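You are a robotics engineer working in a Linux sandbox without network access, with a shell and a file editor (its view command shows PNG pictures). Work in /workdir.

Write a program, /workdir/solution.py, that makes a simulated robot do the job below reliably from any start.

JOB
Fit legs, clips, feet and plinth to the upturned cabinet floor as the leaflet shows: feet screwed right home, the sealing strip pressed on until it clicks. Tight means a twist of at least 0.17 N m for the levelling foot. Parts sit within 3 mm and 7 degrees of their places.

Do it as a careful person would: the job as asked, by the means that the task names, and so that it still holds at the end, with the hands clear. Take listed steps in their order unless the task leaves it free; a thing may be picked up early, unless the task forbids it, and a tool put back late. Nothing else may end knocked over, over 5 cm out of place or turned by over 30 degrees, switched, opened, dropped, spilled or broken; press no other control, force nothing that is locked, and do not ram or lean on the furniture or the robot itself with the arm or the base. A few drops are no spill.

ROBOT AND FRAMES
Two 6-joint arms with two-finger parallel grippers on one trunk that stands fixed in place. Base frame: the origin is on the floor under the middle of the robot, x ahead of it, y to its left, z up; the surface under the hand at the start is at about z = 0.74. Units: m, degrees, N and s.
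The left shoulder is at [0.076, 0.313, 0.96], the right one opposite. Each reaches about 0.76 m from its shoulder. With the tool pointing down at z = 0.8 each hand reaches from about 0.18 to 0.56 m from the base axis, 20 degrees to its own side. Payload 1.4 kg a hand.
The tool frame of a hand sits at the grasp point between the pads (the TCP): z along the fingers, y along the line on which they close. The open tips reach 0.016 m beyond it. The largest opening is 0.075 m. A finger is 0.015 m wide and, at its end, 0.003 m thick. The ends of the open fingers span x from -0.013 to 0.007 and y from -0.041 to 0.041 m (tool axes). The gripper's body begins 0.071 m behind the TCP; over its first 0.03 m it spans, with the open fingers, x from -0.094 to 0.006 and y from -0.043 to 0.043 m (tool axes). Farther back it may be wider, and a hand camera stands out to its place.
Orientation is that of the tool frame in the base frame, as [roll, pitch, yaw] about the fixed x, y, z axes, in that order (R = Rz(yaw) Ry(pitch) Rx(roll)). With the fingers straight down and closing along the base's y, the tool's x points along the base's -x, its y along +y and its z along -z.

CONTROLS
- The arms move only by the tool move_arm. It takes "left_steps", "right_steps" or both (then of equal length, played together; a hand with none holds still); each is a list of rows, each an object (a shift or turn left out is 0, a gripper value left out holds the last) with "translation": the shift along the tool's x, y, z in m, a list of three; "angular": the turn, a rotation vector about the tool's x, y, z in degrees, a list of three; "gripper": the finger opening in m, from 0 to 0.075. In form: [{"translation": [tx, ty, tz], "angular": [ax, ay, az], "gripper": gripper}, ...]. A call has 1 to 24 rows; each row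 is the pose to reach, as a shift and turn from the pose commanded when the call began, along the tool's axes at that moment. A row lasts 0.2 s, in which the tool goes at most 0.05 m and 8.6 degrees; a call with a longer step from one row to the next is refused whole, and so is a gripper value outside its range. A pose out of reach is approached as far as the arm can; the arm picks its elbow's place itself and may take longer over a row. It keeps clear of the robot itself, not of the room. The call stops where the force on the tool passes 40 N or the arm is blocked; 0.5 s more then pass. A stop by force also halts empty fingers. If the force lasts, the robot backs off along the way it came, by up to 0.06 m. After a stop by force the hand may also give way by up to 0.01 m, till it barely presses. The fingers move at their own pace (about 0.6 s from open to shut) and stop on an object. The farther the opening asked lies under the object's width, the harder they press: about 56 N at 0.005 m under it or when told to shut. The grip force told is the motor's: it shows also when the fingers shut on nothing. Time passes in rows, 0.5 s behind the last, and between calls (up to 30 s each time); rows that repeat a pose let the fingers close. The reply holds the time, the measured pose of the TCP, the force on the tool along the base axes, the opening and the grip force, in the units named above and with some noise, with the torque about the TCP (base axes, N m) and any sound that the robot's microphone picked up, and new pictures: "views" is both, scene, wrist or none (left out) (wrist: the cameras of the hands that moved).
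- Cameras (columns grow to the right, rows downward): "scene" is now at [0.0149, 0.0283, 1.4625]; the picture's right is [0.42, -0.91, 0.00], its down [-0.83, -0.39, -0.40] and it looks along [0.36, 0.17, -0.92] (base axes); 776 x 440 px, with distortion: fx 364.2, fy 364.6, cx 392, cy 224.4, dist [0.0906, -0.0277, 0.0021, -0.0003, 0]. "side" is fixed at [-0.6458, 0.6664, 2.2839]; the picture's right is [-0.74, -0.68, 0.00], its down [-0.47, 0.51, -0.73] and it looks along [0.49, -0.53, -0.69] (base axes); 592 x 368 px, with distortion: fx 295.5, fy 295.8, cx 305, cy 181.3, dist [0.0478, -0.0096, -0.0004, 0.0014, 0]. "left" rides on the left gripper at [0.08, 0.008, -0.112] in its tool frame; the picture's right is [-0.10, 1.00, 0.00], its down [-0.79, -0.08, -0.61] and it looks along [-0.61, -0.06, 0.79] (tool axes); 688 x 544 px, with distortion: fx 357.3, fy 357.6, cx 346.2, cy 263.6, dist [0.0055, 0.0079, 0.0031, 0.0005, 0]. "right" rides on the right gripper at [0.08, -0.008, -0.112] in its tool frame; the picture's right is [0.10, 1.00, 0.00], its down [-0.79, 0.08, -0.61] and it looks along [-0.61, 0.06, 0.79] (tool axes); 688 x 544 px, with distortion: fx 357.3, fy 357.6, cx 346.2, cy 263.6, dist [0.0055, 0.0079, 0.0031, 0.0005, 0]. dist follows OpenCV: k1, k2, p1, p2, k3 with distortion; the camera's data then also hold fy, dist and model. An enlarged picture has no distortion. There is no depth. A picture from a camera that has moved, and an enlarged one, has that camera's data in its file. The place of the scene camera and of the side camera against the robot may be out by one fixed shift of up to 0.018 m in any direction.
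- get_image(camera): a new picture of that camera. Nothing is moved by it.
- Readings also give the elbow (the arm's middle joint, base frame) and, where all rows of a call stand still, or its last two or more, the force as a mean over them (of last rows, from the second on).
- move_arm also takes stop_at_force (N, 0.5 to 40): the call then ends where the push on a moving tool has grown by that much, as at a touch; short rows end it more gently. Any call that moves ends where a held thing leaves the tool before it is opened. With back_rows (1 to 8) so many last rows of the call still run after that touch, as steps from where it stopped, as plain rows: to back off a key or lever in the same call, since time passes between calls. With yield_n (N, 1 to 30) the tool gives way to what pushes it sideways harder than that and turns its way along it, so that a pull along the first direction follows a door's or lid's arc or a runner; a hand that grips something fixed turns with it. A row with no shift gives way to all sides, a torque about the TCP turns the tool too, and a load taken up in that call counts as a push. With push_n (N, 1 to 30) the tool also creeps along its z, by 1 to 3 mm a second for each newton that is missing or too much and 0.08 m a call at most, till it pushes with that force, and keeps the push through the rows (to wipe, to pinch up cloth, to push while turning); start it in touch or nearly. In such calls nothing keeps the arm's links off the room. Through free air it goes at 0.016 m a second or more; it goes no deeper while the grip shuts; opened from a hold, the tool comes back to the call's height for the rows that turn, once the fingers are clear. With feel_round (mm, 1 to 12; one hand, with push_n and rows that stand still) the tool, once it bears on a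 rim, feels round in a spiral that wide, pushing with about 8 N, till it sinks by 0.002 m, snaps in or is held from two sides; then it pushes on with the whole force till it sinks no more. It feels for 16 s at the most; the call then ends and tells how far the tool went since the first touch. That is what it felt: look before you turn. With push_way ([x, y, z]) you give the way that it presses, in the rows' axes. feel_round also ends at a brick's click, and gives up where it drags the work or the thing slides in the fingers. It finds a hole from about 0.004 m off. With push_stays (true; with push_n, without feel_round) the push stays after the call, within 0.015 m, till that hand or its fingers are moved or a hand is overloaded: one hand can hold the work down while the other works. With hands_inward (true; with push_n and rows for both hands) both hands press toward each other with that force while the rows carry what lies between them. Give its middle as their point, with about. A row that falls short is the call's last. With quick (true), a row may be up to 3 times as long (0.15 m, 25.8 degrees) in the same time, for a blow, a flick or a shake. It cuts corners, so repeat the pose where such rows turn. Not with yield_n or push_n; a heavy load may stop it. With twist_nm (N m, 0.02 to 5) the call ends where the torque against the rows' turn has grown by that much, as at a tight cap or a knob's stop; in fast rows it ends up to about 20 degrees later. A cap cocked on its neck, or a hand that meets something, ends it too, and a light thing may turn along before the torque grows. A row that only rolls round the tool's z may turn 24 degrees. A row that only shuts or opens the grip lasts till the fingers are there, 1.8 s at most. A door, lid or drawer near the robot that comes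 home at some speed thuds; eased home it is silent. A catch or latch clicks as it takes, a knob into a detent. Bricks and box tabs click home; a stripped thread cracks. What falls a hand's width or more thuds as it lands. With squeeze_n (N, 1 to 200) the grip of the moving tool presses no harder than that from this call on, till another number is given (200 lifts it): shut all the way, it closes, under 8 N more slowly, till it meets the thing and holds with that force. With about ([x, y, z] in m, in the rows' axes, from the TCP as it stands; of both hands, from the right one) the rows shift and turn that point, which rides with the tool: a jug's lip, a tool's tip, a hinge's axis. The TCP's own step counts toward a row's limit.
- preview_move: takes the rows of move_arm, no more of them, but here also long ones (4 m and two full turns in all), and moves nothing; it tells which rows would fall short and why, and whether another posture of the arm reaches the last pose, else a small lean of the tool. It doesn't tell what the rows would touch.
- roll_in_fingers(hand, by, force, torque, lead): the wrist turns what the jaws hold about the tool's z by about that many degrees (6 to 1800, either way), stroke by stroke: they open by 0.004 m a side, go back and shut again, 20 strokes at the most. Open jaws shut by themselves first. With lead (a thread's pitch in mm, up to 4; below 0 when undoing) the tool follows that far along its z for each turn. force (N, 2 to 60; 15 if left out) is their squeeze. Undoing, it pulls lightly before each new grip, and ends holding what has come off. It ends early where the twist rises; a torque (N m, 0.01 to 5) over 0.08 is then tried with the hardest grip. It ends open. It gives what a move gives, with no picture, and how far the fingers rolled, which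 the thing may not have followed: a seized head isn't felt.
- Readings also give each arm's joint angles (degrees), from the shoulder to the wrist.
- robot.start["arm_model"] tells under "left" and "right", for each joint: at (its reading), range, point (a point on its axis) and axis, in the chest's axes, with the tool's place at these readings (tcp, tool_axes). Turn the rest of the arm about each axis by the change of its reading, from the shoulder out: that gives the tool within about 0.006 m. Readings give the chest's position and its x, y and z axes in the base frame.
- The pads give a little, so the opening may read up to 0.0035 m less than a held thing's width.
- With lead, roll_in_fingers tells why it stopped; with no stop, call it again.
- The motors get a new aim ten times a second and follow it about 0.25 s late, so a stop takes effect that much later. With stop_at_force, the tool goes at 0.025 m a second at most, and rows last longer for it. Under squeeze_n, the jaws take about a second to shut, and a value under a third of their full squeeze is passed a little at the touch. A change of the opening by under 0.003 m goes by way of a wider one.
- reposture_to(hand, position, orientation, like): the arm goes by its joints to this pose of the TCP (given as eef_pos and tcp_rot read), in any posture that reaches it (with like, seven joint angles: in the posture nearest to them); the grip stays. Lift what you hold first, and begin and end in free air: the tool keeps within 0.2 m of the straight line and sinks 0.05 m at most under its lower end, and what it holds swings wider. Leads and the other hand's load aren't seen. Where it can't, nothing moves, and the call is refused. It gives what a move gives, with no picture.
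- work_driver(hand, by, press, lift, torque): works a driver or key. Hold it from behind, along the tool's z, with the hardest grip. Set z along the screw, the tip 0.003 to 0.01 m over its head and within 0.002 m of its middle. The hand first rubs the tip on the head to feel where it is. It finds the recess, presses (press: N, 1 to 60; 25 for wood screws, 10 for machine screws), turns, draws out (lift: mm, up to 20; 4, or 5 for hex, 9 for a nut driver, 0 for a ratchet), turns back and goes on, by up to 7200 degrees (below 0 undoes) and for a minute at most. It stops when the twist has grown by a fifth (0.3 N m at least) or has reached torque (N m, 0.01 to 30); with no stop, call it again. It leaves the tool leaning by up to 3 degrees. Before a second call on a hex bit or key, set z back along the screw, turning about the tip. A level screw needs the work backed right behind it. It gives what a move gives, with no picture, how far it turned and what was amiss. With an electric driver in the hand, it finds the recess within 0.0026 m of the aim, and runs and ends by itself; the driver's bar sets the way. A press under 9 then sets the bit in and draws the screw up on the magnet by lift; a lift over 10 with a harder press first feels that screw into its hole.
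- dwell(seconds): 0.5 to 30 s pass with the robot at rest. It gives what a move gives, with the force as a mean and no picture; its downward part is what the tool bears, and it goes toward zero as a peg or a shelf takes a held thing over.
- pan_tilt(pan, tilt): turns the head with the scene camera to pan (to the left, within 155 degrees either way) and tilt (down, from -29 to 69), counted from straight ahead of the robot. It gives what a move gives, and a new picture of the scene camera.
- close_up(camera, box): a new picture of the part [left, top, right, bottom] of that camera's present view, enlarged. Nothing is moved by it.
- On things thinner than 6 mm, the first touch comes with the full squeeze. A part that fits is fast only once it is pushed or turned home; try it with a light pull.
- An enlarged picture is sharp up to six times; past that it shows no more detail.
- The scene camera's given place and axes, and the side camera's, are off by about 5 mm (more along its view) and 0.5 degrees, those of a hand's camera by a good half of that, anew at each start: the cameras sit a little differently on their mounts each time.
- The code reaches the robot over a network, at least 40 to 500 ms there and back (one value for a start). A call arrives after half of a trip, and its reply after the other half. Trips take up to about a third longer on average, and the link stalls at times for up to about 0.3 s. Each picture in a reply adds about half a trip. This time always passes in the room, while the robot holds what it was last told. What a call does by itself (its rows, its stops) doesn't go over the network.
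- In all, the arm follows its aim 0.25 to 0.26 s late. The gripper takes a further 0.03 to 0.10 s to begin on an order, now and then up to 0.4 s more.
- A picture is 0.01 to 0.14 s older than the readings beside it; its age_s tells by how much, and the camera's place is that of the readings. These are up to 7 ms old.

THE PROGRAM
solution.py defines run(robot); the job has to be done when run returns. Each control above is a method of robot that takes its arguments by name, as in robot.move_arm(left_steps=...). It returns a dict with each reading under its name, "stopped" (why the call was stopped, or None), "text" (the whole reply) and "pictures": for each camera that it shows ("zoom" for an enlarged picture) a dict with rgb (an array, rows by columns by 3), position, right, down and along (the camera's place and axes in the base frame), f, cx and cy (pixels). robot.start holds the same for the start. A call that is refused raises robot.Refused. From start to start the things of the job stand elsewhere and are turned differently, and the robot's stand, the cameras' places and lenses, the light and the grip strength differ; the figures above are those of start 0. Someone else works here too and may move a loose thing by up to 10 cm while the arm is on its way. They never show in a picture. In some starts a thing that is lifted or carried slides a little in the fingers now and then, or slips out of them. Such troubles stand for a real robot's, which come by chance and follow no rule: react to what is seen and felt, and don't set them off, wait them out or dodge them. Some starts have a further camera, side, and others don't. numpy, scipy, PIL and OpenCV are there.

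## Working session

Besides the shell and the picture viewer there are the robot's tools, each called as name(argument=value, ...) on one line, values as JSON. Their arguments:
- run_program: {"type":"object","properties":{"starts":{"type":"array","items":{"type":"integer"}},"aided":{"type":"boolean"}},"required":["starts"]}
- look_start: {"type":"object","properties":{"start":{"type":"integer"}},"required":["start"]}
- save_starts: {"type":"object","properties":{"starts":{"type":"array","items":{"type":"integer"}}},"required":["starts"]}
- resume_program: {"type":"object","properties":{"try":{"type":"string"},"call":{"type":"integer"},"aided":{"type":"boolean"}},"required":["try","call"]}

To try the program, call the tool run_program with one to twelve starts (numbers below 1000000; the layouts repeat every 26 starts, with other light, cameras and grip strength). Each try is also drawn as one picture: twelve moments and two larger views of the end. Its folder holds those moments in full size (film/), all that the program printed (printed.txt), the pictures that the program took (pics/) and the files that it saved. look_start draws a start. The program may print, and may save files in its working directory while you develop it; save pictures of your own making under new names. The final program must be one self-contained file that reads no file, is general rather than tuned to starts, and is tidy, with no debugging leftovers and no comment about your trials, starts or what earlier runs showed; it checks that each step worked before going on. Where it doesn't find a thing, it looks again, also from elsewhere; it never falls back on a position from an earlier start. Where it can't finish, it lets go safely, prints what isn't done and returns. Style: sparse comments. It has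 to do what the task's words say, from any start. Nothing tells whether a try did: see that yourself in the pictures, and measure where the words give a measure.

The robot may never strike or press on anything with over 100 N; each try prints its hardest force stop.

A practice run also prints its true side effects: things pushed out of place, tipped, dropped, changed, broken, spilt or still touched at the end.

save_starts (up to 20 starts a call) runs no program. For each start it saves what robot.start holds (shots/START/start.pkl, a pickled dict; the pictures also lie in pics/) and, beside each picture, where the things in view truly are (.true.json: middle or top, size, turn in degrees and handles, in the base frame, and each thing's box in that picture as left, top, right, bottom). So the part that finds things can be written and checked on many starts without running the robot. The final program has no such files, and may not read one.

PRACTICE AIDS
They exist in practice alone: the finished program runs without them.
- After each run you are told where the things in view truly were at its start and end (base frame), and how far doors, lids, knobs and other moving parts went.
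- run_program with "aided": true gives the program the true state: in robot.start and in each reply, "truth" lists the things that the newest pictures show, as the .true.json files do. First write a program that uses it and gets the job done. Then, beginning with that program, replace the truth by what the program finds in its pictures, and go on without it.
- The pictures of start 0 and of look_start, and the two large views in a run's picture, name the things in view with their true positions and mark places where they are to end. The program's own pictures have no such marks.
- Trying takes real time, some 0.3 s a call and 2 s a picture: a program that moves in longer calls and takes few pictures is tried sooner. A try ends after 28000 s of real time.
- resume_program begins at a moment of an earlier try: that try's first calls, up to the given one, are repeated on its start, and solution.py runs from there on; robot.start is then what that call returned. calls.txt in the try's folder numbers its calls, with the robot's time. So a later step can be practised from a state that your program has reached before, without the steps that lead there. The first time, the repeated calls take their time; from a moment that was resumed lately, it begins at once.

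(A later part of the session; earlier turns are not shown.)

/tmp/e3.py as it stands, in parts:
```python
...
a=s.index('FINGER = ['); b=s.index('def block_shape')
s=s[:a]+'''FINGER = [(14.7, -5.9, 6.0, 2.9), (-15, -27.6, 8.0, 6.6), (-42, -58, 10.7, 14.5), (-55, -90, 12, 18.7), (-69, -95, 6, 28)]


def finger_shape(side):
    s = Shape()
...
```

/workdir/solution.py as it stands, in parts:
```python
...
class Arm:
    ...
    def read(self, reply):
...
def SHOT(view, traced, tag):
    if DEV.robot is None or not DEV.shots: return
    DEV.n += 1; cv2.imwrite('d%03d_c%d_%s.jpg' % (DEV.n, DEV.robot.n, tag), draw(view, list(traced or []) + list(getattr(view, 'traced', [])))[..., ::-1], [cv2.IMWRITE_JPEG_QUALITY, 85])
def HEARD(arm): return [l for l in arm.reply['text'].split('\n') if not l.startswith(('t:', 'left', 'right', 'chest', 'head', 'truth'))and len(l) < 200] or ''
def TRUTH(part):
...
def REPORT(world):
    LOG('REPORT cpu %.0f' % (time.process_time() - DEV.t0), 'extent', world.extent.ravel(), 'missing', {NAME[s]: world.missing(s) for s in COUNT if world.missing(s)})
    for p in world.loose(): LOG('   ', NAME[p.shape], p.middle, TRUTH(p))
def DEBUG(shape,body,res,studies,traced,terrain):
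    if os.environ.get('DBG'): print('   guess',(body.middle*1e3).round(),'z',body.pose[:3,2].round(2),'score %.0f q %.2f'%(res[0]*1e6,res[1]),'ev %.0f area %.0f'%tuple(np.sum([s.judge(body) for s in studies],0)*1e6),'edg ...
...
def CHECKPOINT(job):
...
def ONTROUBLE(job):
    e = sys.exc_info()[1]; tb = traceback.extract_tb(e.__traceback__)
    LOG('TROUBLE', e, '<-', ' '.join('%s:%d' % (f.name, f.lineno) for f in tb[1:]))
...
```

```bash
cd /workdir && cat > final.sh <<'E'
#!/bin/bash
cd /workdir; cat src/{geo,shape,vision,parts,arm,plan,find,world,job}.py | grep -v '#D$' > solution.py; python3 -c "import ast;ast.parse(open('solution.py').read())"; wc -l solution.py
grep -n "LOG\|SHOT\|REPORT\|DEBUG\|TRUTH\|HEARD\|CHECKPOINT\|ONTROUBLE\|\btw(\|open(\|truth\|os\.\|sys\." solution.py
python3 -m pyflakes solution.py 2>/dev/null
E
chmod +x final.sh; ./final.sh; python3 - <<'E'
import ast,builtins,re,symtable
s=open('/workdir/solution.py').read(); t=ast.parse(s)
names=[n for n in ast.walk(t) if isinstance(n,ast.Name)]
defs={n.id for n in names if isinstance(n.ctx,ast.Store)}|{n.name for n in ast.walk(t) if isinstance(n,(ast.FunctionDef,ast.ClassDef))}|{a.arg for a in ast.walk(t) if isinstance(a,ast.arg)}|{(a.asname or a.name).split('.')[0] for n in ast.walk(t) if isinstance(n,(ast.Import,ast.ImportFrom)) for a in n.names}|{n.name for n in ast.walk(t) if isinstance(n,ast.ExceptHandler)}
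print('undefined',{n.id for n in names if isinstance(n.ctx,ast.Load)}-defs-set(dir(builtins)))
for w in sorted(defs-{None}|{n.attr for n in ast.walk(t) if isinstance(n,ast.Attribute) and isinstance(n.ctx,ast.Store)}):
    if len(re.findall(r'\b'+w+r'\b',s))==1: print('once',w)
for f in ast.walk(t):
    if isinstance(f,ast.FunctionDef):
        st={n.id for n in ast.walk(f) if isinstance(n,ast.Name) and isinstance(n.ctx,ast.Store)}|{a.arg for a in f.args.args}; ld={n.id for n in ast.walk(f) if isinstance(n,ast.Name) and isinstance(n.ctx,ast.Load)}
        if st-ld-{'_','self'}: print('unused',f.name,st-ld-{'_','self'})
print('long',[(i+1,len(l)) for i,l in enumerate(s.split('\n')) if len(l)>135])
E
cat src/geo.py src/shape.py
```

```text
2751 solution.py
undefined set()
once __add__
once __getitem__
once align
unused guesses {'spot'}
unused overview {'attempt'}
unused survey {'attempt'}
unused visit {'attempt'}
unused plinth_seat {'traced'}
long [(1130, 139), (1588, 137), (2162, 137)]
import contextlib
import functools
import itertools
import math

import cv2
import numpy as np
from scipy.spatial import ConvexHull, KDTree
from scipy.spatial.distance import cdist
from scipy.spatial.transform import Rotation

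cv2.setNumThreads(1)

MM = 0.001
UP = np.array([0.0, 0.0, 1.0])


# ---------------------------------------------------------------- geometry

def unit(v):
    v = np.asarray(v, float)
    return v / (np.linalg.norm(v, axis=-1, keepdims=True) + 1e-12)


def rot(vector):
    return cv2.Rodrigues(np.array(vector, float))[0]


def rot_vector(R):
    return Rotation.from_matrix(R).as_rotvec()


def rx(degrees):
    return rot([math.radians(degrees), 0, 0])


def ry(degrees):
    return rot([0, math.radians(degrees), 0])


def rz(degrees):
    return rot([0, 0, math.radians(degrees)])


def pose(R=None, p=(0, 0, 0)):
    T = np.eye(4)
    if R is not None:
        T[:3, :3] = R
    T[:3, 3] = p
    return T


def at(x=0.0, y=0.0, z=0.0):
    return pose(None, (x * MM, y * MM, z * MM))


def inv(T):
    return pose(T[:3, :3].T, -T[:3, :3].T @ T[:3, 3])


def apply(T, points):
    return np.asarray(points) @ T[:3, :3].T + T[:3, 3]


def carried(poses, points):
    return points @ np.swapaxes(poses[..., :3, :3], -1, -2) + poses[..., None, :3, 3]


def shifted(T, shift):
    return pose(T[:3, :3], T[:3, 3] + shift)


def twist(A, B):
    """Turn and shift from pose A to pose B, in A's axes."""
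    D = inv(A) @ B
    return np.concatenate([rot_vector(D[:3, :3]), D[:3, 3]])


def twisted(T, step):
    return T @ pose(rot(step[:3]), step[3:])


def gap(A, B):
    """Distance (m) and angle (degrees) between two poses."""
    step = twist(A, B)
    return float(np.linalg.norm(step[3:])), math.degrees(np.linalg.norm(step[:3]))


def blend(A, B, share):
    return twisted(A, share * twist(A, B))


def angle(a, b):
    return math.degrees(math.acos(np.clip(unit(a) @ unit(b), -1, 1)))


def heading(v):
    return math.degrees(math.atan2(v[1], v[0]))


def align(a, b):
    """The least turn that takes direction a to direction b."""
    return rot(unit(np.cross(a, b)) * math.radians(angle(a, b)))


def weights(turn, shift):
    """Information matrix for spreads in degrees and mm, one or three of each."""
    spread = np.concatenate([np.radians(np.broadcast_to(turn, 3)), np.broadcast_to(shift, 3) * MM])
    return np.diag(spread ** -2.0)


def spreads(turn, shift, T=np.eye(4)):
    """Covariance, in the axes of pose T, of a turn and a shift with these spreads along the outer axes."""
    R = T[:3, :3].T
    carry = np.block([[R, np.zeros((3, 3))], [R @ np.cross(np.eye(3), T[:3, 3]).T, R]])
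    return carry @ np.linalg.inv(weights(turn, shift)) @ carry.T

# ---------------------------------------------------------------- shapes

FACES = 18
BLACK, WHITE, BLUE, WOOD, BROWN, ORANGE, GREY, PALE, STEEL, ROBOT, TABLE, UNKNOWN = range(12)


class Shape:
    """Convex solids, given in mm, and the edges by which they are found in pictures."""

    def __init__(self, spacing=4.0):
        self.spacing = spacing
        self.solids, self.lines, self.barrels = [], [], []

    def solid(self, material, corners):
        self.solids.append((material, np.asarray(corners, float) * MM))

    def line(self, a, b):
        a, b = np.asarray(a, float), np.asarray(b, float)
        count = int(np.clip(np.linalg.norm(b - a) / self.spacing + 0.37, 1, 30))
        for share in (np.arange(count) + 0.75) / (count + 0.5):
            self.lines.append(np.concatenate([(a + share * (b - a)) * MM, unit(b - a)]))

    def outline(self, x, y, z):
        corners = np.array(list(itertools.product(x, y, z)), float)
        for i, j in itertools.combinations(range(8), 2):
            if i ^ j in (1, 2, 4):
                self.line(corners[i], corners[j])

    def block(self, material, x, y, z):
        self.solid(material, list(itertools.product(x, y, z)))

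    def box(self, material, x, y, z):
        self.block(material, x, y, z)
        self.outline(x, y, z)

    def square(self, material, side, z, cx=0.0, cy=0.0):
        self.box(material, (cx - side / 2, cx + side / 2), (cy - side / 2, cy + side / 2), z)

    def chamfer(self, material, sides, z):
        rings = [[(x * side / 2, y * side / 2, h) for x, y in ((-1, -1), (1, -1), (1, 1), (-1, 1))]
                 for side, h in zip(sides, z)]
        self.solid(material, rings[0] + rings[1])
        for i in range(4):
            self.line(rings[1][i - 1], rings[1][i])

    def collar(self, material, outer, inner, z, cx=0.0, cy=0.0):
        a, b = outer / 2, inner / 2
        for s in (-1, 1):
            self.block(material, (cx + s * b, cx + s * a), (cy - a, cy + a), z)
            self.block(material, (cx - b, cx + b), (cy + s * b, cy + s * a), z)
        for h in (a, b):
            self.outline((cx - h, cx + h), (cy - h, cy + h), z)

    def circle(self, diameter, z):
        count = int(diameter * math.pi / self.spacing + 0.37)
        for t in np.arange(count) * 2 * math.pi / count:
            c, s = math.cos(t), math.sin(t)
            self.lines.append(np.array([c * diameter / 2 * MM, s * diameter / 2 * MM, z * MM, -s, c, 0]))

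    def cylinder(self, material, diameter, z):
        r = diameter / 2 * 1.01
        self.solid(material, [(r * math.cos(t), r * math.sin(t), h)
                              for t in np.arange(16) * math.pi / 8 for h in z])
        for h in z:
            self.circle(diameter, h)
        count = max(1, int((z[1] - z[0]) / self.spacing * 1.5))
        for share in (np.arange(count) + 0.5) / count:
            self.barrels += [(side * diameter / 2 * MM, (z[0] + share * (z[1] - z[0])) * MM) for side in (-1, 1)]

    def done(self):
        self.planes = np.zeros((len(self.solids), FACES, 4))
        self.planes[:, :, 3] = -1.0
        for planes, (_, corners) in zip(self.planes, self.solids):
            faces = ConvexHull(corners).equations
            faces = faces[np.unique(faces.round(5) + 0.0, axis=0, return_index=True)[1]]
            planes[:len(faces)] = faces
        self.materials = np.array([material for material, _ in self.solids])
        self.centres = np.array([(c.min(0) + c.max(0)) / 2 for _, c in self.solids])
        self.radii = np.array([np.linalg.norm(np.ptp(c, axis=0)) / 2 for _, c in self.solids])
        self.corners = np.concatenate([c for _, c in self.solids])
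        self.middle = (self.corners.min(0) + self.corners.max(0)) / 2
        self.radius = np.linalg.norm(self.corners - self.middle, axis=1).max()
        self.lines = np.array(self.lines).reshape(-1, 6)
        self.barrels = np.array(self.barrels).reshape(-1, 2)
        return self

    def edges(self, eye):
        """Points and directions of the edges, with the contours seen from the eye."""
        if not len(self.barrels):
            return self.lines
        r, z = self.barrels.T
        t = math.atan2(eye[1], eye[0]) + np.sign(r) * np.arccos(np.minimum(abs(r) / (math.hypot(*eye[:2]) + 1e-9), 1))
        contour = np.stack([abs(r) * np.cos(t), abs(r) * np.sin(t), z, 0 * z, 0 * z, 0 * z + 1], 1)
        return np.concatenate([self.lines, contour])


class Frame:
    """A pose that rides on its parent; a fit pulls it toward its prior by its weight."""

    def __init__(self, local, parent=None, shape=None):
        self.local, self.parent, self.shape = local, parent, shape
        self.spread = spreads(10, 20)
        self.expect()

    @property
    def pose(self):
        return self.local if self.parent is None else self.parent.pose @ self.local

    @property
    def middle(self):
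        return apply(self.pose, self.shape.middle)

    def put(self, T, parent=None):
        self.parent = parent
        self.local = T if parent is None else inv(parent.pose) @ T

    def expect(self, spread=None):
        self.spread = self.spread if spread is None else spread
        self.prior, self.weight = self.local, np.linalg.inv(self.spread)

    def rides(self, other):
        return self is other or (self.parent is not None and self.parent.rides(other))


class Solids:
    """The solids of some bodies as they stand now, for rays and distances."""

    def __init__(self, bodies):
        planes, centres = [], []
        for body in bodies:
            T = body.pose
            planes.append(body.shape.planes @ inv(T))
            centres.append(apply(T, body.shape.centres))
        self.planes, self.centres = np.concatenate(planes), np.concatenate(centres)
        self.radii = np.concatenate([b.shape.radii for b in bodies])
        self.materials = np.concatenate([b.shape.materials for b in bodies] + [[UNKNOWN]])
        self.owner = np.concatenate([[i] * len(b.shape.radii) for i, b in enumerate(bodies)] + [[-1]])

    def cast(self, eye, rays):
        """Distance, solid and face normal where each unit ray first hits."""
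        toward = self.centres - eye
        reach = np.sqrt(np.maximum((toward ** 2).sum(1) - self.radii ** 2, 0))
        ray, solid = np.nonzero(rays @ toward.T >= np.where(reach > 0, reach, -9))
        height = (self.planes[:, :, :3] @ eye + self.planes[:, :, 3])[solid]
        slope = (self.planes[solid, :, :3] @ rays[ray][:, :, None])[:, :, 0] + 1e-12
        t = -height / slope
        enter = np.where(slope < 0, t, -np.inf)
        face, first = enter.argmax(1), enter.max(1)
        hit = np.flatnonzero((first < np.where(slope > 0, t, np.inf).min(1)) & (first > 0))
        hit = hit[np.argsort(-first[hit])]
        depth, which, normal = np.full(len(rays), 9.0), np.full(len(rays), -1), np.zeros((len(rays), 3))
        depth[ray[hit]], which[ray[hit]] = first[hit], solid[hit]
        normal[ray[hit]] = self.planes[solid[hit], face[hit], :3]
        return depth, which, normal

    def distance(self, points, limit):
        """A lower bound of each point's distance from the solids, capped at limit."""
        out = np.full(len(points), limit)
        low, high = points.min(0, initial=9), points.max(0, initial=-9)
        near = np.linalg.norm(np.clip(self.centres, low, high) - self.centres, axis=1) < self.radii + limit
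        for planes, centre, radius in zip(self.planes[near], self.centres[near], self.radii[near]):
            some = np.flatnonzero(((points - centre) ** 2).sum(1) < (radius + limit) ** 2)
            if len(some):
                planes = planes[planes[:, :3].any(1)]
                out[some] = np.minimum(out[some], (planes[:, :3] @ points[some].T + planes[:, 3:]).max(0))
        return out
```

```bash
cd /workdir && cat src/find.py; sed -n '1130p;1588p;2162p' solution.py
```

```text
# ---------------------------------------------------------------- finding things

PLAN_CELL, PLAN_CORNER, PLAN_SIZE = 0.004, np.array([0.0, -0.8]), (260, 450)


def mosaic(whole, tiles, frame):
    """One sharp view made of enlarged parts of a picture."""
    f = np.median([tile['f'] for tile in tiles])
    low = np.min([-np.array([t['cx'], t['cy']]) / t['f'] for t in tiles], 0)
    high = np.max([(np.array(t['rgb'].shape[1::-1]) - [t['cx'], t['cy']]) / t['f'] for t in tiles], 0)
    size, centre = ((high - low) * f).astype(int), -low * f

    def warped(view, image):
        k = view.f / f
        return cv2.warpAffine(image, np.column_stack([np.diag(k), view.c - k * (centre - 0.5)]), tuple(size),
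                              flags=cv2.INTER_LINEAR | cv2.WARP_INVERSE_MAP)

    coarse = warped(whole, whole.rgb)
    rgb = coarse.copy()
    for tile in (View(tile, frame) for tile in tiles):
        sharp, inside = warped(tile, tile.rgb), warped(tile, np.full(tile.rgb.shape[:2], 255, np.uint8)) == 255
        plain = inside & (coarse.max(-1) < 235) & (coarse.max(-1) > 30)
        gain = coarse[plain].mean(0) / sharp[plain].mean(0) if plain.any() else 1
        rgb[inside] = np.where(sharp[inside] > 250, 255, np.minimum(sharp[inside] * gain, 255))
    return View({'rgb': rgb, 'f': f, 'cx': centre[0], 'cy': centre[1]}, frame)


def plan_view(view, z):
    """The tones of a picture, laid out as seen from above on the plane at this height."""
    cells = np.stack(np.meshgrid(*map(np.arange, PLAN_SIZE), indexing='ij'), -1)
    pixels = view.project(np.concatenate([PLAN_CORNER + PLAN_CELL * cells, np.full(PLAN_SIZE + (1,), z)], -1))[0]
    return view.tone(pixels, 2)


def match_plan(plan, shape, turns, paint, method):
    """The pose on the table at which a flat shape, painted by its materials, is most like the plan view."""
    half = int(shape.radius / PLAN_CELL) + 4
    cells = np.stack(np.meshgrid(*[np.arange(-half, half + 1)] * 2, indexing='ij'), -1).reshape(-1, 2)
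    solids = Solids([Frame(np.eye(4), None, shape)])
    hit = solids.cast(5 * UP, unit(np.column_stack([cells * PLAN_CELL, np.full(len(cells), -5.0)])))[1]
    hit = hit.reshape(2 * half + 1, -1)
    drawn = paint[np.where(hit < 0, TABLE, solids.materials[hit])].astype(np.float32)
    mask = cv2.dilate((hit >= 0).astype(np.uint8), np.ones((7, 7)))
    best = (-1, 0, 0, 0)
    for turn in turns:
        M = cv2.getRotationMatrix2D((half, half), turn, 1)
        score = cv2.matchTemplate(plan, cv2.warpAffine(drawn, M, mask.shape), method,
                                  mask=cv2.warpAffine(mask, M, mask.shape, flags=cv2.INTER_NEAREST))
        _, top, _, (j, i) = cv2.minMaxLoc(np.where(np.isfinite(score), score, 0))
        best = max(best, (top, turn, i, j))
    _, turn, i, j = best
    return pose(rz(turn), [*(PLAN_CORNER + PLAN_CELL * np.array([i + half, j + half])), TABLE_Z])


def level(turn, shift):
    """The spread of a thing that lies flat on the table."""
    return spreads((0.01, 0.01, turn), (shift, shift, 0.01))


def families(step, span, *leans):
    return [[rz(turn) @ lean for turn in range(0, span, step)] for lean in leans]


I3 = np.eye(3)
COUNT = {PLINTH: 1, STRIP: 1, LEG: 4, FOOT: 4, CLIP: 2}
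SAME = {LEG: [pose(rz(turn)) for turn in range(0, 360, 90)], FOOT: [pose(rz(turn)) for turn in range(0, 360, 15)],
        CLIP: [at(), at(z=20) @ pose(ry(180))], PLINTH: [at()], STRIP: [at(), pose(rz(180))], LEAFLET: [at()]}
RESTS = {
    LEG: families(18, 90, I3, rx(180)) + families(15, 360, ry(94), ry(76), ry(104)) + families(45, 360, ry(20)),
    FOOT: [[I3], [rx(180)]] + families(30, 360, ry(23), ry(70)),
    CLIP: families(15, 360, I3, rx(22), rx(-22), ry(22), ry(-22), ry(90)),
    PLINTH: families(6, 360, I3, rx(10), rx(-10), rx(90), rx(-90)),
    STRIP: families(4, 180, I3, rx(180)) + families(4, 360, rx(90)),
    LEAFLET: [[rz(turn) for turn in range(-130, -49, 4)]]}
LOOKALIKES = {
    LEG: [rz(30), rz(60), rx(180), rx(180) @ rz(45)],
    FOOT: [rx(180)],
    CLIP: [rz(90), rz(180), rz(270)],
    PLINTH: [ry(180), rz(180), rx(180)],
    STRIP: [rx(180)],
    LEAFLET: []}


class Study:
    """A view at half size, with how well each material suits each pixel and what is known to be there."""

    def __init__(self, view, bodies):
        self.view = view
        tone = view.tones[2].copy()
        label = render(view, bodies + view.hiders, 2)[1]
        excess, known = tone - TONES[label], np.isin(label, (TABLE, WOOD))
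        cast = np.median(excess[known if known.sum() > 1500 else label != ROBOT], 0)
        known = (known & (np.linalg.norm((excess - cast)[..., 1:], axis=-1) < 0.05)).astype(np.float32)
        light, weight = (cv2.GaussianBlur(image, (0, 0), 14) for image in (known * (excess - cast)[..., 0], known))
        tone[..., 0] -= light / (weight + 0.03)
        self.odds = likelihoods(tone - cast)
        # A black part beside the wood takes on its tint.
        np.maximum(self.odds[BLACK], self.odds[WOOD], out=self.odds[BLACK], where=view.tones[2][..., 0] - cast[0] < -1.3)
        self.anything = np.maximum(self.odds[[WOOD, BROWN, ORANGE, TABLE]].max(0) - 1.5, self.odds[[BLACK, GREY]].max(0) - 3)
        self.odds = self.odds.astype(np.float16)
        self.explain(bodies)

    def explain(self, bodies):
        self.near, self.label = render(self.view, bodies + self.view.hiders, 2)
        blind = cv2.dilate(np.isin(self.label, (ROBOT, UNKNOWN)).astype(np.uint8), np.ones((7, 7)))
        self.open, self.plain = (blind == 0).astype(np.float32), self.anything.copy()
        for material in set(np.unique(self.label)) - {ROBOT, UNKNOWN}:
            there = cv2.dilate((self.label == material).astype(np.uint8), np.ones((3, 3))) > 0
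            self.plain[there] = np.maximum(self.plain, self.odds[material])[there]

    def evidence(self, material):
        """From -1 to 1: whether this material suits each pixel better than what is known to be there."""
        return np.clip((self.odds[material] - self.plain) / 1.5, -1, 1) * self.open

    def shows(self, points):
        pixels, depth = self.view.project(points)
        column, row = np.clip(pixels // 2, 0, np.array(self.near.shape[::-1]) - 1).astype(int).T
        return self.view.inside(pixels, 15) & (self.near[row, column] * (depth - 0.015) < 1) & (depth > 0)

    def box(self, body, stride=2):
        spots = self.view.project(apply(body.pose, body.shape.corners))[0] / stride
        return np.clip([spots.min(0), spots.max(0)], -200, 200 + self.view.size // stride).astype(int) + [[0], [1]]

    def judge(self, body):
        """The evidence for a body, and the area where it would stand out from what is behind it (square metres)."""
        (a, b), (c, d) = box = np.clip(self.box(body), 0, self.near.shape[::-1])
        near, label = render(self.view, [body], 2, box)
        row, column = np.nonzero((near > self.near[b:d, a:c] * 0.995) & (near > 0) & (self.open[b:d, a:c] > 0)
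                                 & (label != self.label[b:d, a:c]))
        area = (2 / self.view.f[0] / near[row, column]) ** 2
        odds = self.odds[label[row, column], row + b, column + a] - self.plain[row + b, column + a]
        return float(np.clip(odds / 1.5, -1, 1) @ area), float(area.sum())

    def blobs(self, shape):
        """Unexplained patches of a shape's material: their area and their middle pixel."""
        mask = (cv2.blur(self.evidence(shape.materials[0]), (3, 3)) > 0.35).astype(np.uint8)
        if shape is not CLIP:
            mask = cv2.morphologyEx(mask, cv2.MORPH_OPEN, np.ones((3, 3)))
        _, _, stats, middles = cv2.connectedComponentsWithStats(cv2.morphologyEx(mask, cv2.MORPH_CLOSE, np.ones((5, 5))))
        depths = self.view.project(self.view.ground(2 * middles[1:], TABLE_Z + 0.03))[1]
        areas = stats[1:, 4] * (2 * depths / self.view.f[0]) ** 2
        return [(area, 2 * middle) for area, middle, depth in zip(areas, middles[1:], depths)
                if area > 0.008 * shape.radius and 0.08 < depth < self.view.f[0] / 550]

    def landed(self, shape, turns, pixels, terrain):
        """Poses of a shape, so turned, that has come down along these pixels' rays onto the terrain."""
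        points = (surface(shape) - shape.middle) @ np.swapaxes(turns, 1, 2)
        rises = np.arange(0, 0.12, 0.003)
        heights = TABLE_Z - points[..., 2].min(1)[:, None] + rises
        middles = np.stack([self.view.ground(pixels, z[:, None]) for z in heights.T], 1)
        poses = np.tile(np.eye(4), (len(turns), 1, 1))
        for T, R, spots, way in zip(poses, turns, points, middles):
            sunk = terrain.height(way[:, None] + spots) - way[:, None, 2] - spots[:, 2]
            cost = np.clip(sunk, 0, 0.015).mean(1) + 0.03 * rises - 0.5 * np.minimum(sunk.max(1), 0)
            T[:3, :3], T[:3, 3] = R, way[cost.argmin()] - R @ shape.middle
        return poses

    def guesses(self, shape, pixel, terrain):
        """For each way of resting, the bodies whose outlines best cover the evidence near a pixel."""
        depth = self.view.project(self.view.ground(pixel, TABLE_Z + 0.03))[1]
        size = shape.radius * self.view.f[0] / depth
        k = int(np.clip(size / (100 if shape.radius > 0.1 else 50) + 0.5, 1, 4))
        evidence, pad = self.evidence(shape.materials[0]) * (self.near * (depth - shape.radius) < 1), 400
        evidence = np.pad(cv2.blur(evidence, (k | 1, k | 1))[::k, ::k], pad)
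        ranked = []
        for turns in map(np.array, RESTS[shape]):
            pixels, reach = np.tile(pixel, (len(turns), 1)), min(int(0.4 * size / k) + 1, 150)
            for _ in range(2):
                scores = []
                for T, spot in zip(self.landed(shape, turns, pixels, terrain), pixels):
                    body = Frame(T, None, shape)
                    box = self.box(body, 2 * k)
                    outline = (render(self.view, [body], 2 * k, box)[1] == shape.materials[0]).astype(np.float32)
                    (a, b), (c, d) = box + pad + [[-reach], [reach]]
                    _, score, _, shift = cv2.minMaxLoc(cv2.matchTemplate(evidence[b:d, a:c], outline, cv2.TM_CCORR))
                    spot += 2 * k * (np.array(shift) - reach)
                    scores.append(score)
                order = np.argsort(scores)[::-1][:len(turns) // 2 + 1]
                turns, pixels, reach = turns[order], pixels[order], reach // 3 + 1
            poses = self.landed(shape, turns, pixels, terrain)
            unlike = [i for i, T in enumerate(poses) if turn_between(shape, T, poses[0]) > 30][:1]
            ranked += [(scores[order[i]], Frame(poses[i], None, shape)) for i in [0] + unlike]
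        top = max(score for score, _ in ranked)
        return [body for score, body in sorted(ranked, key=lambda entry: -entry[0]) if score >= top - 0.4 * abs(top)][:9]


def turn_between(shape, A, B):
    return min(gap(A, B @ same)[1] for same in SAME[shape])


def round_middle(body, turn, shift):
    """The spread of turns about a body's middle and of shifts, along the base's axes."""
    R = body.pose[:3, :3]
    return spreads(turn, shift, pose(R, -R @ body.shape.middle))


def unrest(body, terrain):
    """How far a body would still drop or topple; it may be a little beside where it is thought to be."""
    leans = np.array([I3] + [rz(turn) @ rx(10) @ rz(-turn) for turn in range(0, 360, 45)])
    points = (surface(body.shape, 0.005) - body.shape.middle) @ np.swapaxes(leans @ body.pose[:3, :3], 1, 2)
    drops = []
    for shift in np.array([(0, 0, 0), (3, 0, 0), (-3, 0, 0), (0, 3, 0), (0, -3, 0)]) * MM:
        rest = (terrain.height(body.middle + shift + points) - points[..., 2]).max(1)
        drops.append(rest[0] - rest.min() + 0.3 * min(abs(body.middle[2] - rest[0]), 0.008))
    return min(drops)


def habit(body):
    """How usual it is for a body to lie as it does, as merit for each picture."""
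    _, y, z = body.pose[:3, 2]
    return 1e-4 * {PLINTH: 1.4 * y + 2 * z, STRIP: 12 * z * z + z, FOOT: 0.6 * (z > 0.97)}.get(body.shape, 0)


def edge_score(traced):
    return sum(((e.trust > 0.15) & (abs(e.misses()) < 1.6)).sum() - 0.5 * len(e.trust) for e in traced)


def matched(views, body, bodies, radius=2.5):
    traced = trace(views, [body], bodies, 600)
    for edges in traced:
        edges.match(radius)
    return traced


def slide(views, body, bodies):
    """Moves a long body along itself where its ends clearly show elsewhere."""
    start, spread, prior = body.local, body.spread, (body.prior, body.weight)

    def score(local, radius):
        body.local = local
        return edge_score(matched(views, body, bodies, radius))

    fits = [(score(start, 2) + 4, start, spread)]
    scores = {shift: score(start @ at(x=shift), 3) for shift in range(-100, 101, 4) if shift}
    for shift in sorted(scores, key=scores.get)[-3:]:
        body.local = start @ at(x=shift)
        body.expect(spread + spreads(0.3, (4, 0.5, 0.5)))
        fit(views, [body], bodies, [body], (5, 3, 2))
        fits.append((score(body.local, 2) - abs(shift) / 25, body.local, body.spread))
    _, body.local, body.spread = max(fits, key=lambda result: result[0])
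    body.prior, body.weight = prior


def merit(body, studies, traced):
    """How much of the pictures a body explains (square metres), and how well, from 0 to 2."""
    evidence, area = np.sum([study.judge(body) for study in studies], 0)
    share, count = support(traced, within=1.8)
    plausible = count >= 25 and share > 0.45 and evidence > 0.1 * area
    return evidence + edge_score(traced) * (34 if body.shape.radius > 0.1 else 17) * MM ** 2, evidence / area + share if plausible else 0


def lookalikes(body):
    centre = pose(None, body.shape.middle if body.shape is not CLIP else (0, 0, 0.01))
    return [Frame(body.pose @ centre @ pose(R) @ inv(centre), None, body.shape) for R in LOOKALIKES[body.shape]]


def best_guess(guesses, study, studies, bodies, terrain):
    """Fits guessed bodies to the pictures. Returns the best one, and how well they bear it out."""
    shape, spot = guesses[0].shape, guesses[0].middle
    others = [other for other in studies if other is not study and other.judge(guesses[0])[1] > 0.008 * shape.radius]
    studies = [study] + sorted(others, key=lambda other: other.view.project(spot)[1] / other.view.f[0])[:2]
    views = [other.view for other in studies]

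    def tried(body):
        scene, loose = bodies + [body], round_middle(body, 2 if shape.radius > 0.1 else 6, (4, 4, 2))
        loose += spreads((5 * (shape is PLINTH) + 0.01, 0.01, 0.01), 0.01)
        body.expect(loose)
        search(trace(views[:1], [body], scene), body, loose, 300)
        fit(views[:1], [body], scene, [body], (4, 2.5), 150)
        if len(views) > 1:
            ray = np.append(np.zeros(3), unit(apply(inv(body.pose), views[0].frame.pose[:3, 3]) - shape.middle))
            search(trace(views[1:2], [body], scene), body, body.spread * 4 + np.outer(ray, ray) * 0.006 ** 2, 200)
            body.expect(loose)
        traced = fit(views, [body], scene, [body], (5, 3.5, 2.5, 2), 150)
        score, quality = merit(body, studies, traced)
        score += habit(body) * len(studies) - 0.15 * unrest(body, terrain)
        DEBUG(shape, body, (score, quality), studies, traced, terrain)  #D
        return score, quality, body

    best = max(map(tried, guesses), key=lambda result: result[0])
    if best[1] > 0.8:
        best = max([best, *map(tried, lookalikes(best[2]))], key=lambda result: result[0])
        if shape in (PLINTH, STRIP):
            slide(views, body := best[2], bodies + [body])
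            return body, merit(body, studies, matched(views, body, bodies + [body], 2))[1]
    return best[2], best[1]


def detect(shape, count, studies, bodies, terrain, empty=()):
    """Finds up to count more bodies of a shape; spots where the fingers met nothing are doubted."""
    found, tried, table = {}, [], Solids([body for body in bodies if body.shape.materials[0] == TABLE])
    while sum(quality > 1.5 for quality in found.values()) < count and len(tried) < count + 6:
        blobs = [(area, pixel, study) for study in studies for area, pixel in study.blobs(shape)
                 if not any(study is other and np.linalg.norm(pixel - spot) < 12 for spot, other in tried)]
        if not blobs:
            break
        _, pixel, study = max(blobs, key=lambda blob: blob[0])
        tried.append((pixel, study))
        body, quality = best_guess(study.guesses(shape, pixel, terrain), study, studies, bodies + list(found), terrain)
        on_table = table.distance(np.array([[*body.middle[:2], TABLE_Z]]), 1.0)[0] < 0.012
        quality -= 0.4 * sum(np.linalg.norm(body.middle - spot) < 0.015 for spot in empty)
        if quality > 1.1 and on_table and all(np.linalg.norm(body.middle - other.middle) > 0.028 for other in found):
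            found[body] = quality
            for study in studies:
                study.explain(bodies + list(found))
    return sorted(found, key=found.get, reverse=True)[:count]
                for (turn, ends), tilt, z in every(((0, 1), (90, 0), (180, 1), (270, 0)), range(-180, 180, 10), (3, 6, 8, 10, 12, 14, 17))]
    return evidence + edge_score(traced) * (34 if body.shape.radius > 0.1 else 17) * MM ** 2, evidence / area + share if plausible else 0
                consider(arm, grasps, [self.meeting(shape, arm, *way, terrain, finishes)[0] for way in zip(grasps.poses, grasps.widths)])
```

```bash
cd /workdir && cat src/vision.py; sed -n 1,95p src/parts.py; tail -8 src/parts.py
```

```text
# ---------------------------------------------------------------- fitting shapes to pictures

# For each material, lit and shaded: log brightness, warmth and hue against white, then their spreads.
LOOKS = np.array([
    [[-1.15, -0.012, 0.008, 0.42, 0.022, 0.016], [-1.85, 0.05, 0.005, 0.33, 0.065, 0.035]],
    [[0.00, -0.03, 0.000, 0.15, 0.035, 0.018], [-0.60, 0.00, 0.000, 0.40, 0.040, 0.018]],
    [[-0.60, -0.28, -0.010, 0.15, 0.030, 0.020], [-1.50, -0.26, 0.000, 0.25, 0.050, 0.030]],
    [[-0.48, 0.215, -0.064, 0.14, 0.028, 0.016], [-1.05, 0.24, -0.058, 0.35, 0.055, 0.020]],
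    [[-0.85, 0.24, -0.003, 0.28, 0.040, 0.017], [-1.15, 0.35, -0.030, 0.22, 0.030, 0.018]],
    [[-0.65, 0.45, -0.010, 0.17, 0.070, 0.045], [-1.45, 0.59, -0.020, 0.33, 0.100, 0.060]],
    [[-0.45, 0.00, 0.000, 0.19, 0.018, 0.012], [-1.05, 0.07, -0.005, 0.28, 0.065, 0.018]],
    [[-0.17, -0.012, -0.004, 0.13, 0.018, 0.012], [-0.55, 0.03, -0.003, 0.25, 0.040, 0.014]],
    [[-0.70, 0.03, 0.000, 0.25, 0.035, 0.015], [-1.30, 0.06, 0.000, 0.28, 0.045, 0.020]],
    [[-1.30, 0.00, 0.000, 0.50, 0.050, 0.030], [-1.30, 0.00, 0.000, 0.50, 0.050, 0.030]],
    [[-0.82, -0.16, -0.030, 0.16, 0.020, 0.015], [-1.45, -0.15, -0.025, 0.35, 0.040, 0.025]],
    [[-0.80, 0.00, 0.000, 0.90, 0.300, 0.100], [-0.80, 0.00, 0.000, 0.90, 0.300, 0.100]]], np.float32)
TONES = LOOKS[:, 0, :3]
EMPHASIS, SHADE = np.array([1.0, 3.4, 3.0], np.float32), np.array([0.6, 0, 0])
DICE = np.random.default_rng(0)


def tones(rgb):
    log = np.log(np.maximum(rgb, 0) + np.float32(14))
    return log @ np.array([[1 / 3, 0.5, 0.77], [1 / 3, 0, -1.41], [1 / 3, -0.5, 0.64]], np.float32)


def likelihoods(tone):
    """The log likelihood of each material at each pixel of a white-balanced picture."""
    planes = np.ascontiguousarray(np.moveaxis(tone, -1, 0))

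    def likelihood(look):
        miss = sum(((plane - mean) / spread) ** 2 for plane, mean, spread in zip(planes, look, look[3:]))
        return -np.log(look[3:]).sum() - 5.5 * np.log1p(miss / 8)

    return np.stack([np.maximum(likelihood(lit), likelihood(shaded)) for lit, shaded in LOOKS])


def camera_pose(picture):
    u, _, v = np.linalg.svd(np.stack([picture['right'], picture['down'], picture['along']], 1))
    return pose(u @ v, picture['position'])


class View:
    """An undistorted picture taken by the camera whose pose is the given frame."""

    def __init__(self, picture, frame):
        self.frame = frame
        self.f = np.array([picture['f'], picture.get('fy', picture['f'])], float)
        self.c = np.array([picture['cx'], picture['cy']], float) - 0.5
        self.rgb = np.ascontiguousarray(picture['rgb'])
        self.size = np.array(self.rgb.shape[1::-1])
        if 'dist' in picture:
            K = np.array([[self.f[0], 0, self.c[0]], [0, self.f[1], self.c[1]], [0, 0, 1]])
            grid = cv2.initUndistortRectifyMap(K, np.array(picture['dist'], float), None, K,
                                               tuple(self.size), cv2.CV_32FC1)
            self.rgb = cv2.remap(self.rgb, *grid, cv2.INTER_CUBIC, borderMode=cv2.BORDER_REPLICATE)
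        self.smooth = cv2.GaussianBlur(self.rgb.astype(np.float32), (0, 0), 0.6)
        self.tones, self.hiders = {2: cv2.pyrDown(tones(self.smooth))}, []
        for blur in (4, 8):
            self.tones[blur] = cv2.pyrDown(self.tones[blur // 2])

    def tone(self, pixels, blur):
        return (tones(lookup(self.smooth, pixels)) if blur == 1 else lookup(self.tones[blur], pixels / blur)) * EMPHASIS

    def project(self, points):
        q = apply(inv(self.frame.pose), points)
        return q[..., :2] / np.maximum(q[..., 2:], 0.01) * self.f + self.c, q[..., 2]

    def rays(self, pixels):
        q = (np.asarray(pixels, float) - self.c) / self.f
        return unit(np.concatenate([q, np.ones_like(q[..., :1])], -1) @ self.frame.pose[:3, :3].T)

    def ground(self, pixels, z):
        eye, rays = self.frame.pose[:3, 3], self.rays(pixels)
        return eye + rays * (z - eye[2]) / np.minimum(rays[..., 2:], -1e-3)

    def inside(self, pixels, margin=3):
        return ((pixels > margin) & (pixels < self.size - 1 - margin)).all(-1)

    def sees(self, body):
        q = apply(inv(self.frame.pose), body.middle)
        return (abs(q[:2] - (self.size / 2 - self.c) / self.f * q[2])
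                < self.size / 2 / self.f * q[2] + 1.6 * body.shape.radius).all()


def lookup(image, pixels):
    flat = pixels.reshape(len(pixels), -1, 2).astype(np.float32)
    out = cv2.remap(image, flat, None, cv2.INTER_LINEAR, borderMode=cv2.BORDER_REPLICATE)
    return out.reshape(pixels.shape[:-1] + image.shape[2:])


def render(view, bodies, stride, box=None):
    """Inverse depth and material of the bodies at every stride-th pixel of a box of the view."""
    low, high = (np.zeros(2, int), (view.size - 1) // stride + 1) if box is None else box
    u, v = (((np.arange(low[i], high[i]) * stride - view.c[i]) / view.f[i]).astype(np.float32) for i in (0, 1))
    near, label = np.zeros((len(v), len(u)), np.float32), np.full((len(v), len(u)), UNKNOWN, np.uint8)
    to_camera = inv(view.frame.pose)
    for body in bodies:
        T = to_camera @ body.pose
        for planes, (material, corners) in zip(body.shape.planes @ inv(T), body.shape.solids):
            q = apply(T, corners)
            if q[:, 2].max() < 0.01:
                continue
            spots = (q[:, :2] / np.maximum(q[:, 2:], 1e-4) * view.f + view.c) / stride - low
            (a, b), (c, d) = np.clip([spots.min(0), spots.max(0) + 1], 0, high - low).astype(int)
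            planes = planes[planes[:, :3].any(1)]
            front = planes[:, 3] > 0
            if a < c and b < d and front.any():
                k = (-planes[:, :3] / (planes[:, 3:] + 1e-12)).astype(np.float32)[:, :, None, None]
                w = (k[:, 0] * u[a:c] + k[:, 2]) + k[:, 1] * v[b:d, None]
                enter = w[front].min(0)
                hit = enter > np.maximum(w[~front].max(0, initial=0), near[b:d, a:c])
                near[b:d, a:c][hit], label[b:d, a:c][hit] = enter[hit], material
    return near, label


def agreement(seen, change):
    """How well a change of tone seen across an edge bears out the expected one, from 0 to 1."""
    size = np.sqrt(np.einsum('...i,...i', change, change)) + 1e-6
    along = np.einsum('...i,...i', seen, change) / size
    cosine = along / (np.sqrt(np.einsum('...i,...i', seen, seen)) + 1e-6)
    return np.clip(along / np.minimum(0.45 * size, 0.5), 0, 1) * np.clip(cosine / 0.6, 0, 1)


class Edges:
    """The edge points of a body that a view should show, and the change of tone across each."""

    def __init__(self, view, body, bodies, solids, most=260):
        self.view, self.body = view, body
        T, eye = body.pose, view.frame.pose[:3, 3]
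        lines = body.shape.edges(apply(inv(T), eye))
        points = apply(T, lines[:, :3])
        pixels, depth = view.project(points)
        along = view.project(points + MM * lines[:, 3:] @ T[:3, :3].T)[0] - pixels
        keep = np.flatnonzero(view.inside(pixels) & (depth > 0.04)
                              & (np.linalg.norm(along, axis=1) > 0.25 * MM * view.f[0] / np.maximum(depth, 0.01)))
        keep = keep[np.linspace(0, len(keep) - 1, min(len(keep), 3 * most)).astype(int)]
        normal = unit(along[keep] @ np.array([[0.0, 1], [-1, 0]]))
        span = np.maximum(1.0, 0.45 * MM * view.f[0] / depth[keep])[:, None]
        rays = view.rays(np.concatenate([pixels[keep] - span * normal, pixels[keep] + span * normal]))
        far, solid, face = (a.reshape(2, len(keep), *a.shape[1:]) for a in solids.cast(eye, rays))
        hits = eye + rays.reshape(2, -1, 3) * far[..., None]
        own = ((solids.owner[solid] == bodies.index(body))
               & (abs(((hits - points[keep]) * face).sum(-1)) < 0.6 * MM)
               & (np.linalg.norm(hits - points[keep], axis=-1) < 0.012))
        behind = far > np.linalg.norm(points[keep] - eye, axis=1) - 0.002
        material = solids.materials[solid]
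        tone = TONES[material] + SHADE * (np.maximum(face[..., 2:], 0) - 1)
        change = (tone[1] - tone[0]) * EMPHASIS
        strong = (np.linalg.norm(change, axis=1) > 0.35) & (material != UNKNOWN).all(0) & (material[0] != material[1])
        crease = ((face[0] * face[1]).sum(1) < 0.8) | (abs(far[0] - far[1]) > 0.02)
        good = np.flatnonzero(own.any(0) & (own | behind).all(0) & (strong | crease))
        good = good[np.linspace(0, len(good) - 1, min(len(good), most)).astype(int)]
        self.local, self.normal = lines[keep[good], :3], normal[good]
        self.changes, self.strong, self.materials = change[None, good], strong[good], material[:, good]
        self.clear = self.strong
        if body.parent is not None and body.parent.shape is HAND:
            # A held part may lie in the hand's deep shade, and show against anything in the room.
            shade = (own[0, good, None] * 1.0 - own[1, good, None]) * [1.0, 0, 0]
            self.changes = np.concatenate([self.changes, self.changes + shade])
            self.clear = self.strong | (self.materials == UNKNOWN).any(0)
        self.found, self.trust = pixels[keep[good]], np.zeros(len(good))

    def pixels(self):
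        return self.view.project(apply(self.body.pose, self.local))[0]

    def match(self, radius):
        """Finds the picture's edge near each point, within radius pixels."""
        if not len(self.local):
            return
        steps = np.arange(-math.ceil(radius) - 3, math.ceil(radius) + 4.0)
        middle = self.pixels()
        track = middle[:, None] + steps[None, :, None] * self.normal[:, None]
        side = 1.2 * (self.normal @ np.array([[0.0, 1], [-1, 0]]))[:, None]
        profile = sum(lookup(self.view.smooth, track + k * side) for k in (-1, 0, 1)) / 3
        slope = np.linalg.norm(profile[:, 4:-2] - profile[:, 2:-4], axis=-1)
        before = np.linalg.norm(profile[:, 3:-3] - profile[:, 1:-5], axis=-1)
        after = np.linalg.norm(profile[:, 5:-1] - profile[:, 3:-3], axis=-1)
        tone = tones(profile) * EMPHASIS
        seen = tone[:, 5:-1] - tone[:, 1:-5]
        plain = 0.5 * np.clip((np.linalg.norm(seen, axis=-1) - 0.06) / 0.2, 0, 1)
        alike = (self.materials[0] == self.materials[1])[:, None]
        plain = np.where(alike & (np.linalg.norm(seen[..., 1:], axis=-1) > 0.25 + 0.5 * abs(seen[..., 0])), 0, plain)
        score = np.where(self.strong[:, None], agreement(seen, self.changes[:, :, None]).max(0), plain)
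        score = score * ((slope >= before) & (slope > after) & (slope > 4)) * self.view.inside(track[:, 3:-3], 2)
        best = (score * np.exp(-0.7 * (steps[3:-3] / radius) ** 2)).argmax(1)
        pick = np.arange(len(best)), best
        fine = 0.5 * (before[pick] - after[pick]) / (before[pick] + after[pick] - 2 * slope[pick] - 1e-6)
        self.found = middle + (steps[3:-3][best] + np.clip(fine, -0.5, 0.5))[:, None] * self.normal
        self.trust = score[pick]

    def misses(self):
        return ((self.found - self.pixels()) * self.normal).sum(1)

    def rows(self, free):
        """How each point moves across its edge with the free frames."""
        C = self.view.frame.pose
        points = apply(self.body.pose, self.local)
        q = apply(inv(C), points)
        n = self.normal * self.view.f / q[:, 2:]
        pull = np.concatenate([n, -(n * q[:, :2]).sum(1, keepdims=True) / q[:, 2:]], 1) @ C[:3, :3].T
        J = np.zeros((len(points), 6 * len(free)))
        for i, frame in enumerate(free):
            sign = int(self.body.rides(frame)) - int(self.view.frame.rides(frame))
            if sign:
                T = frame.pose
                J[:, 6 * i:6 * i + 3] = sign * np.cross(points - T[:3, 3], pull) @ T[:3, :3]
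                J[:, 6 * i + 3:6 * i + 6] = sign * pull @ T[:3, :3]
        return J


def trace(views, targets, bodies, most=260):
    traced = []
    for view in views:
        solids = Solids(bodies + view.hiders)
        traced += [Edges(view, body, bodies, solids, most) for body in targets if view.sees(body)]
    return [edges for edges in traced if len(edges.local)]


def fit(views, targets, bodies, free, radii=(8, 4, 2.5, 2), most=260):
    """Moves the free frames till the targets' edges lie on those of the pictures."""
    for radius in radii:
        traced = trace(views, targets, bodies, most)
        for edges in traced:
            edges.match(radius)
        for width in (0.6, 0.4, 0.3):
            H, b = np.zeros((6 * len(free),) * 2), np.zeros(6 * len(free))
            for edges in traced:
                miss, J = edges.misses(), edges.rows(free)
                w = edges.trust / (1 + (miss / (width * radius)) ** 2) ** 2 / max(1.0, 0.4 * radius) ** 2
                H += J.T @ (J * w[:, None])
                b += J.T @ (w * miss)
            for i, frame in enumerate(free):
                own = slice(6 * i, 6 * i + 6)
                H[own, own] += frame.weight
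                b[own] += frame.weight @ twist(frame.local, frame.prior)
            for frame, step in zip(free, np.linalg.solve(H, b).reshape(-1, 6)):
                frame.local = twisted(frame.local, step)
    spread = np.linalg.inv(H)
    for i, frame in enumerate(free):
        frame.spread = spread[6 * i:6 * i + 6, 6 * i:6 * i + 6]
    return traced


def support(traced, body=None, within=1.3):
    """The share of the clear edge points that the pictures bear out, and their number."""
    hits = [(edges.trust * (abs(edges.misses()) < within))[edges.clear] > 0.3
            for edges in traced if body is None or edges.body is body]
    hits = np.concatenate(hits) if hits else np.zeros(0)
    return hits.sum() / max(len(hits), 1), len(hits)


def poses_of(twists):
    T = np.tile(np.eye(4), (len(twists), 1, 1))
    T[:, :3, :3], T[:, :3, 3] = Rotation.from_rotvec(twists[:, :3]).as_matrix(), twists[:, 3:]
    return T


class Rater:
    """Tells how well one picture's clear edge points bear out each of many steps of a frame."""

    def __init__(self, traced, frame, steps):
        view = self.view = traced[0].view
        parts = [(apply(e.body.pose, e.local), e.normal, e.changes.swapaxes(0, 1), e.strong, e.clear) for e in traced]
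        points, normal, changes, strong, clear = (np.concatenate(part) for part in zip(*parts))
        some = np.flatnonzero(clear)[np.linspace(0, clear.sum() - 1, min(clear.sum(), 130)).astype(int)]
        points, self.changes, self.strong = points[some], changes[some].astype(np.float32).swapaxes(0, 1), strong[some]
        beside = points + view.project(points)[1][:, None] / view.f[0] * (normal[some] @ view.frame.pose[:3, :2].T)
        self.local = apply(inv(frame.pose), np.concatenate([points, beside])).astype(np.float32)
        self.seen_from = inv(view.frame.pose) @ frame.pose
        self.scatter = np.median(self.pixels(steps)[0].std(0).max(-1))

    def pixels(self, steps):
        q, f, c = carried((self.seen_from @ steps).astype(np.float32), self.local), self.view.f, self.view.c
        return np.split(q[..., :2] / np.maximum(q[..., 2:], 0.01) * f.astype(np.float32) + c.astype(np.float32), 2, 1)

    def rate(self, steps, width):
        spots, beside = self.pixels(steps)
        blur = 2 ** int(np.clip(np.log2(width * self.scatter / 2.5 + 1e-6), 0, 3))
        across = (beside - spots) * (0.5 + blur)
        seen = self.view.tone(spots + across, blur) - self.view.tone(spots - across, blur)
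        score = agreement(seen, self.changes[:, None]).max(0)
        score[:, ~self.strong] = np.minimum(np.linalg.norm(seen[:, ~self.strong], axis=-1), 0.7)
        return score * self.view.inside(spots)


def search(traced, frame, spread, count=500):
    """Moves a body, or the camera, to the pose within this spread that the pictures bear out best."""
    root, draws = np.linalg.cholesky(spread), DICE.normal(size=(count, 6)) * (np.arange(count) > 0)[:, None]
    groups = [list(group) for _, group in itertools.groupby(traced, lambda edges: edges.view)]
    raters = [Rater(group, frame, poses_of(draws @ root.T)) for group in groups if sum(e.clear.sum() for e in group) >= 8]
    for width in 0.5 ** np.arange(10 * bool(raters)):
        steps = poses_of(draws @ root.T)
        score = np.hstack([rater.rate(steps, width) for rater in raters]).mean(1) - 0.004 * (draws ** 2).sum(1)
        best = draws[np.argsort(-score)[:count // 25]]
        if all(width * rater.scatter <= 2.5 for rater in raters):
            step = steps[score.argmax()]
            frame.local = frame.local @ (inv(step) if frame is raters[0].view.frame else step)
            break
        draws = best[np.arange(count) % len(best)] + width / 2 * DICE.normal(size=(count, 6))
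        draws[:len(best)] = best


# ---------------------------------------------------------------- the things (sizes in mm)

TABLE_Z = 0.74
SOCKETS = [(x, y) for y in (-80, 80) for x in (-105, 105)]
LEG_SEAT, CLIP_SEAT, FOOT_SEAT, LEG_TOP = 21.0, 20.3, 79.3, 94.0
PLINTH_SEAT, STRIP_SEAT = at(0, -114.2, 18), at(0, -8, 91)


def floor_shape():
    s = Shape(6)
    s.box(WHITE, (-150, 150), (-134.7, 135), (0, 18))
    s.block(BLUE, (-150, 150), (-135, -134.7), (0, 17.95))
    arrow = [(-22, -55), (22, -55), (0, -95)]
    s.solid(BLUE, [(x, y, z) for x, y in arrow for z in (17, 18.2)])
    for i in range(3):
        s.line((*arrow[i - 1], 18.2), (*arrow[i], 18.2))
    for x, y in SOCKETS:
        s.square(BLACK, 62, (18, 21), x, y)
        s.collar(BLACK, 35.5, 23, (21, 38), x, y)
    return s.done()


def board_shape(side):
    s = Shape(6)
    s.box(WOOD, (-125, 125), (-165, 165), (0, 12))
    for y in (20, 115):
        s.collar(WOOD, 44, 24, (12, 31), 85 * side, y)
    if side > 0:
        for x, y in itertools.product((-105.5, -78.5), (-67, 53)):
            s.box(WOOD, (x, x + 8), (y, y + 14), (12, 32))
    return s.done()


def leg_shape():
    s = Shape(3)
    s.chamfer(BLACK, (22.1, 18), (3, 0))
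    s.square(BLACK, 22.1, (3, 17))
    s.square(BLACK, 36, (17, CLIP_SEAT))
    s.square(BLACK, 30, (CLIP_SEAT, 43.5))
    s.chamfer(BLACK, (30, 26), (43.5, 46.6))
    s.cylinder(BLACK, 27.8, (46.6, 81.5))
    s.cylinder(BLACK, 21.7, (81.5, LEG_TOP))
    return s.done()


def clip_shape():
    s = Shape(2.5)
    s.collar(ORANGE, 40, 31.7, (0, 20))
    s.box(ORANGE, (-3, 3), (-27.2, -20), (1.8, 18.4))
    s.box(ORANGE, (-9.1, 9.1), (-31.3, -27.2), (1.8, 18.4))
    return s.done()


def foot_shape():
    s = Shape(3)
    s.cylinder(GREY, 36.1, (0, 18.7))
    s.cylinder(BLACK, 22, (-0.1, 1))
    s.cylinder(GREY, 49, (18.7, 29))
    s.cylinder(GREY, 41.7, (29, 31))
    return s.done()


def plinth_shape():
    s = Shape(5)
    s.box(BROWN, (-150, 150), (-16, 0), (0, 100))
    for x in (-105, 105):
        s.box(STEEL, (x - 24, x + 24), (0, 2), (13.5, 60.3))
        for k in (-1, 1):
            s.box(STEEL, (x + k * 10.5, x + k * 14.6), (2, 7.8), (13.5, 60.3))
            s.box(STEEL, (x + k * 4.45, x + k * 14.6), (7.8, 11.7), (13.5, 60.3))
    return s.done()


def strip_shape():
    s = Shape(2.5)
    s.block(PALE, (-150, 150), (-11.3, 11.3), (11, 14))
    for k in (-1, 1):
        s.block(PALE, (-150, 150), (k * 8.8, k * 11.3), (0, 11))
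    s.outline((-150, 150), (-11.3, 11.3), (0, 14))
    s.outline((-150, 150), (-8.8, 8.8), (0, 11))
    return s.done()


def leaflet_shape(material):
    s = Shape(8)
    sheet = [(-210, 0, 0), (210, 0, 0), (210, 151, 262), (-210, 151, 262)]
    s.solid(material, sheet + [(x, y + 3, z) for x, y, z in sheet])
    s.solid(UNKNOWN, [(x, y, z) for x in (-190, 190) for y, z in ((6, 0), (140, 232), (193, 0))])
    for i in range(4):
        s.line(sheet[i - 1], sheet[i])
    return s.done()


FLOOR, LEG, CLIP, FOOT, PLINTH, STRIP = (floor_shape(), leg_shape(), clip_shape(), foot_shape(),
                                         plinth_shape(), strip_shape())
LEAFLET, LEAFLET_STAND = leaflet_shape(WHITE), leaflet_shape(UNKNOWN)
HAND = block_shape(ROBOT, ((-94, 8), (-62, 62), (-110, -67)), ((-76, -12), (-32, 32), (-200, -110)))
HAND_CAMERA = block_shape(ROBOT, ((56, 106), (-30, 30), (-138, -88)), ((0, 56), (-12, 12), (-135, -105)))
SLAB = block_shape(ROBOT, ((-150, 144), (-420, 420), (810, 842)), *(((0, 120), (y, y + 120), (842, 1010)) for y in (-360, 240)))
SLAB_SHADE = block_shape(ROBOT, ((-150, 176), (-445, 445), (810, 860)))
NAME = {PLINTH: 'plinth', STRIP: 'sealing strip', LEG: 'leg', FOOT: 'foot', CLIP: 'clip'}
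```

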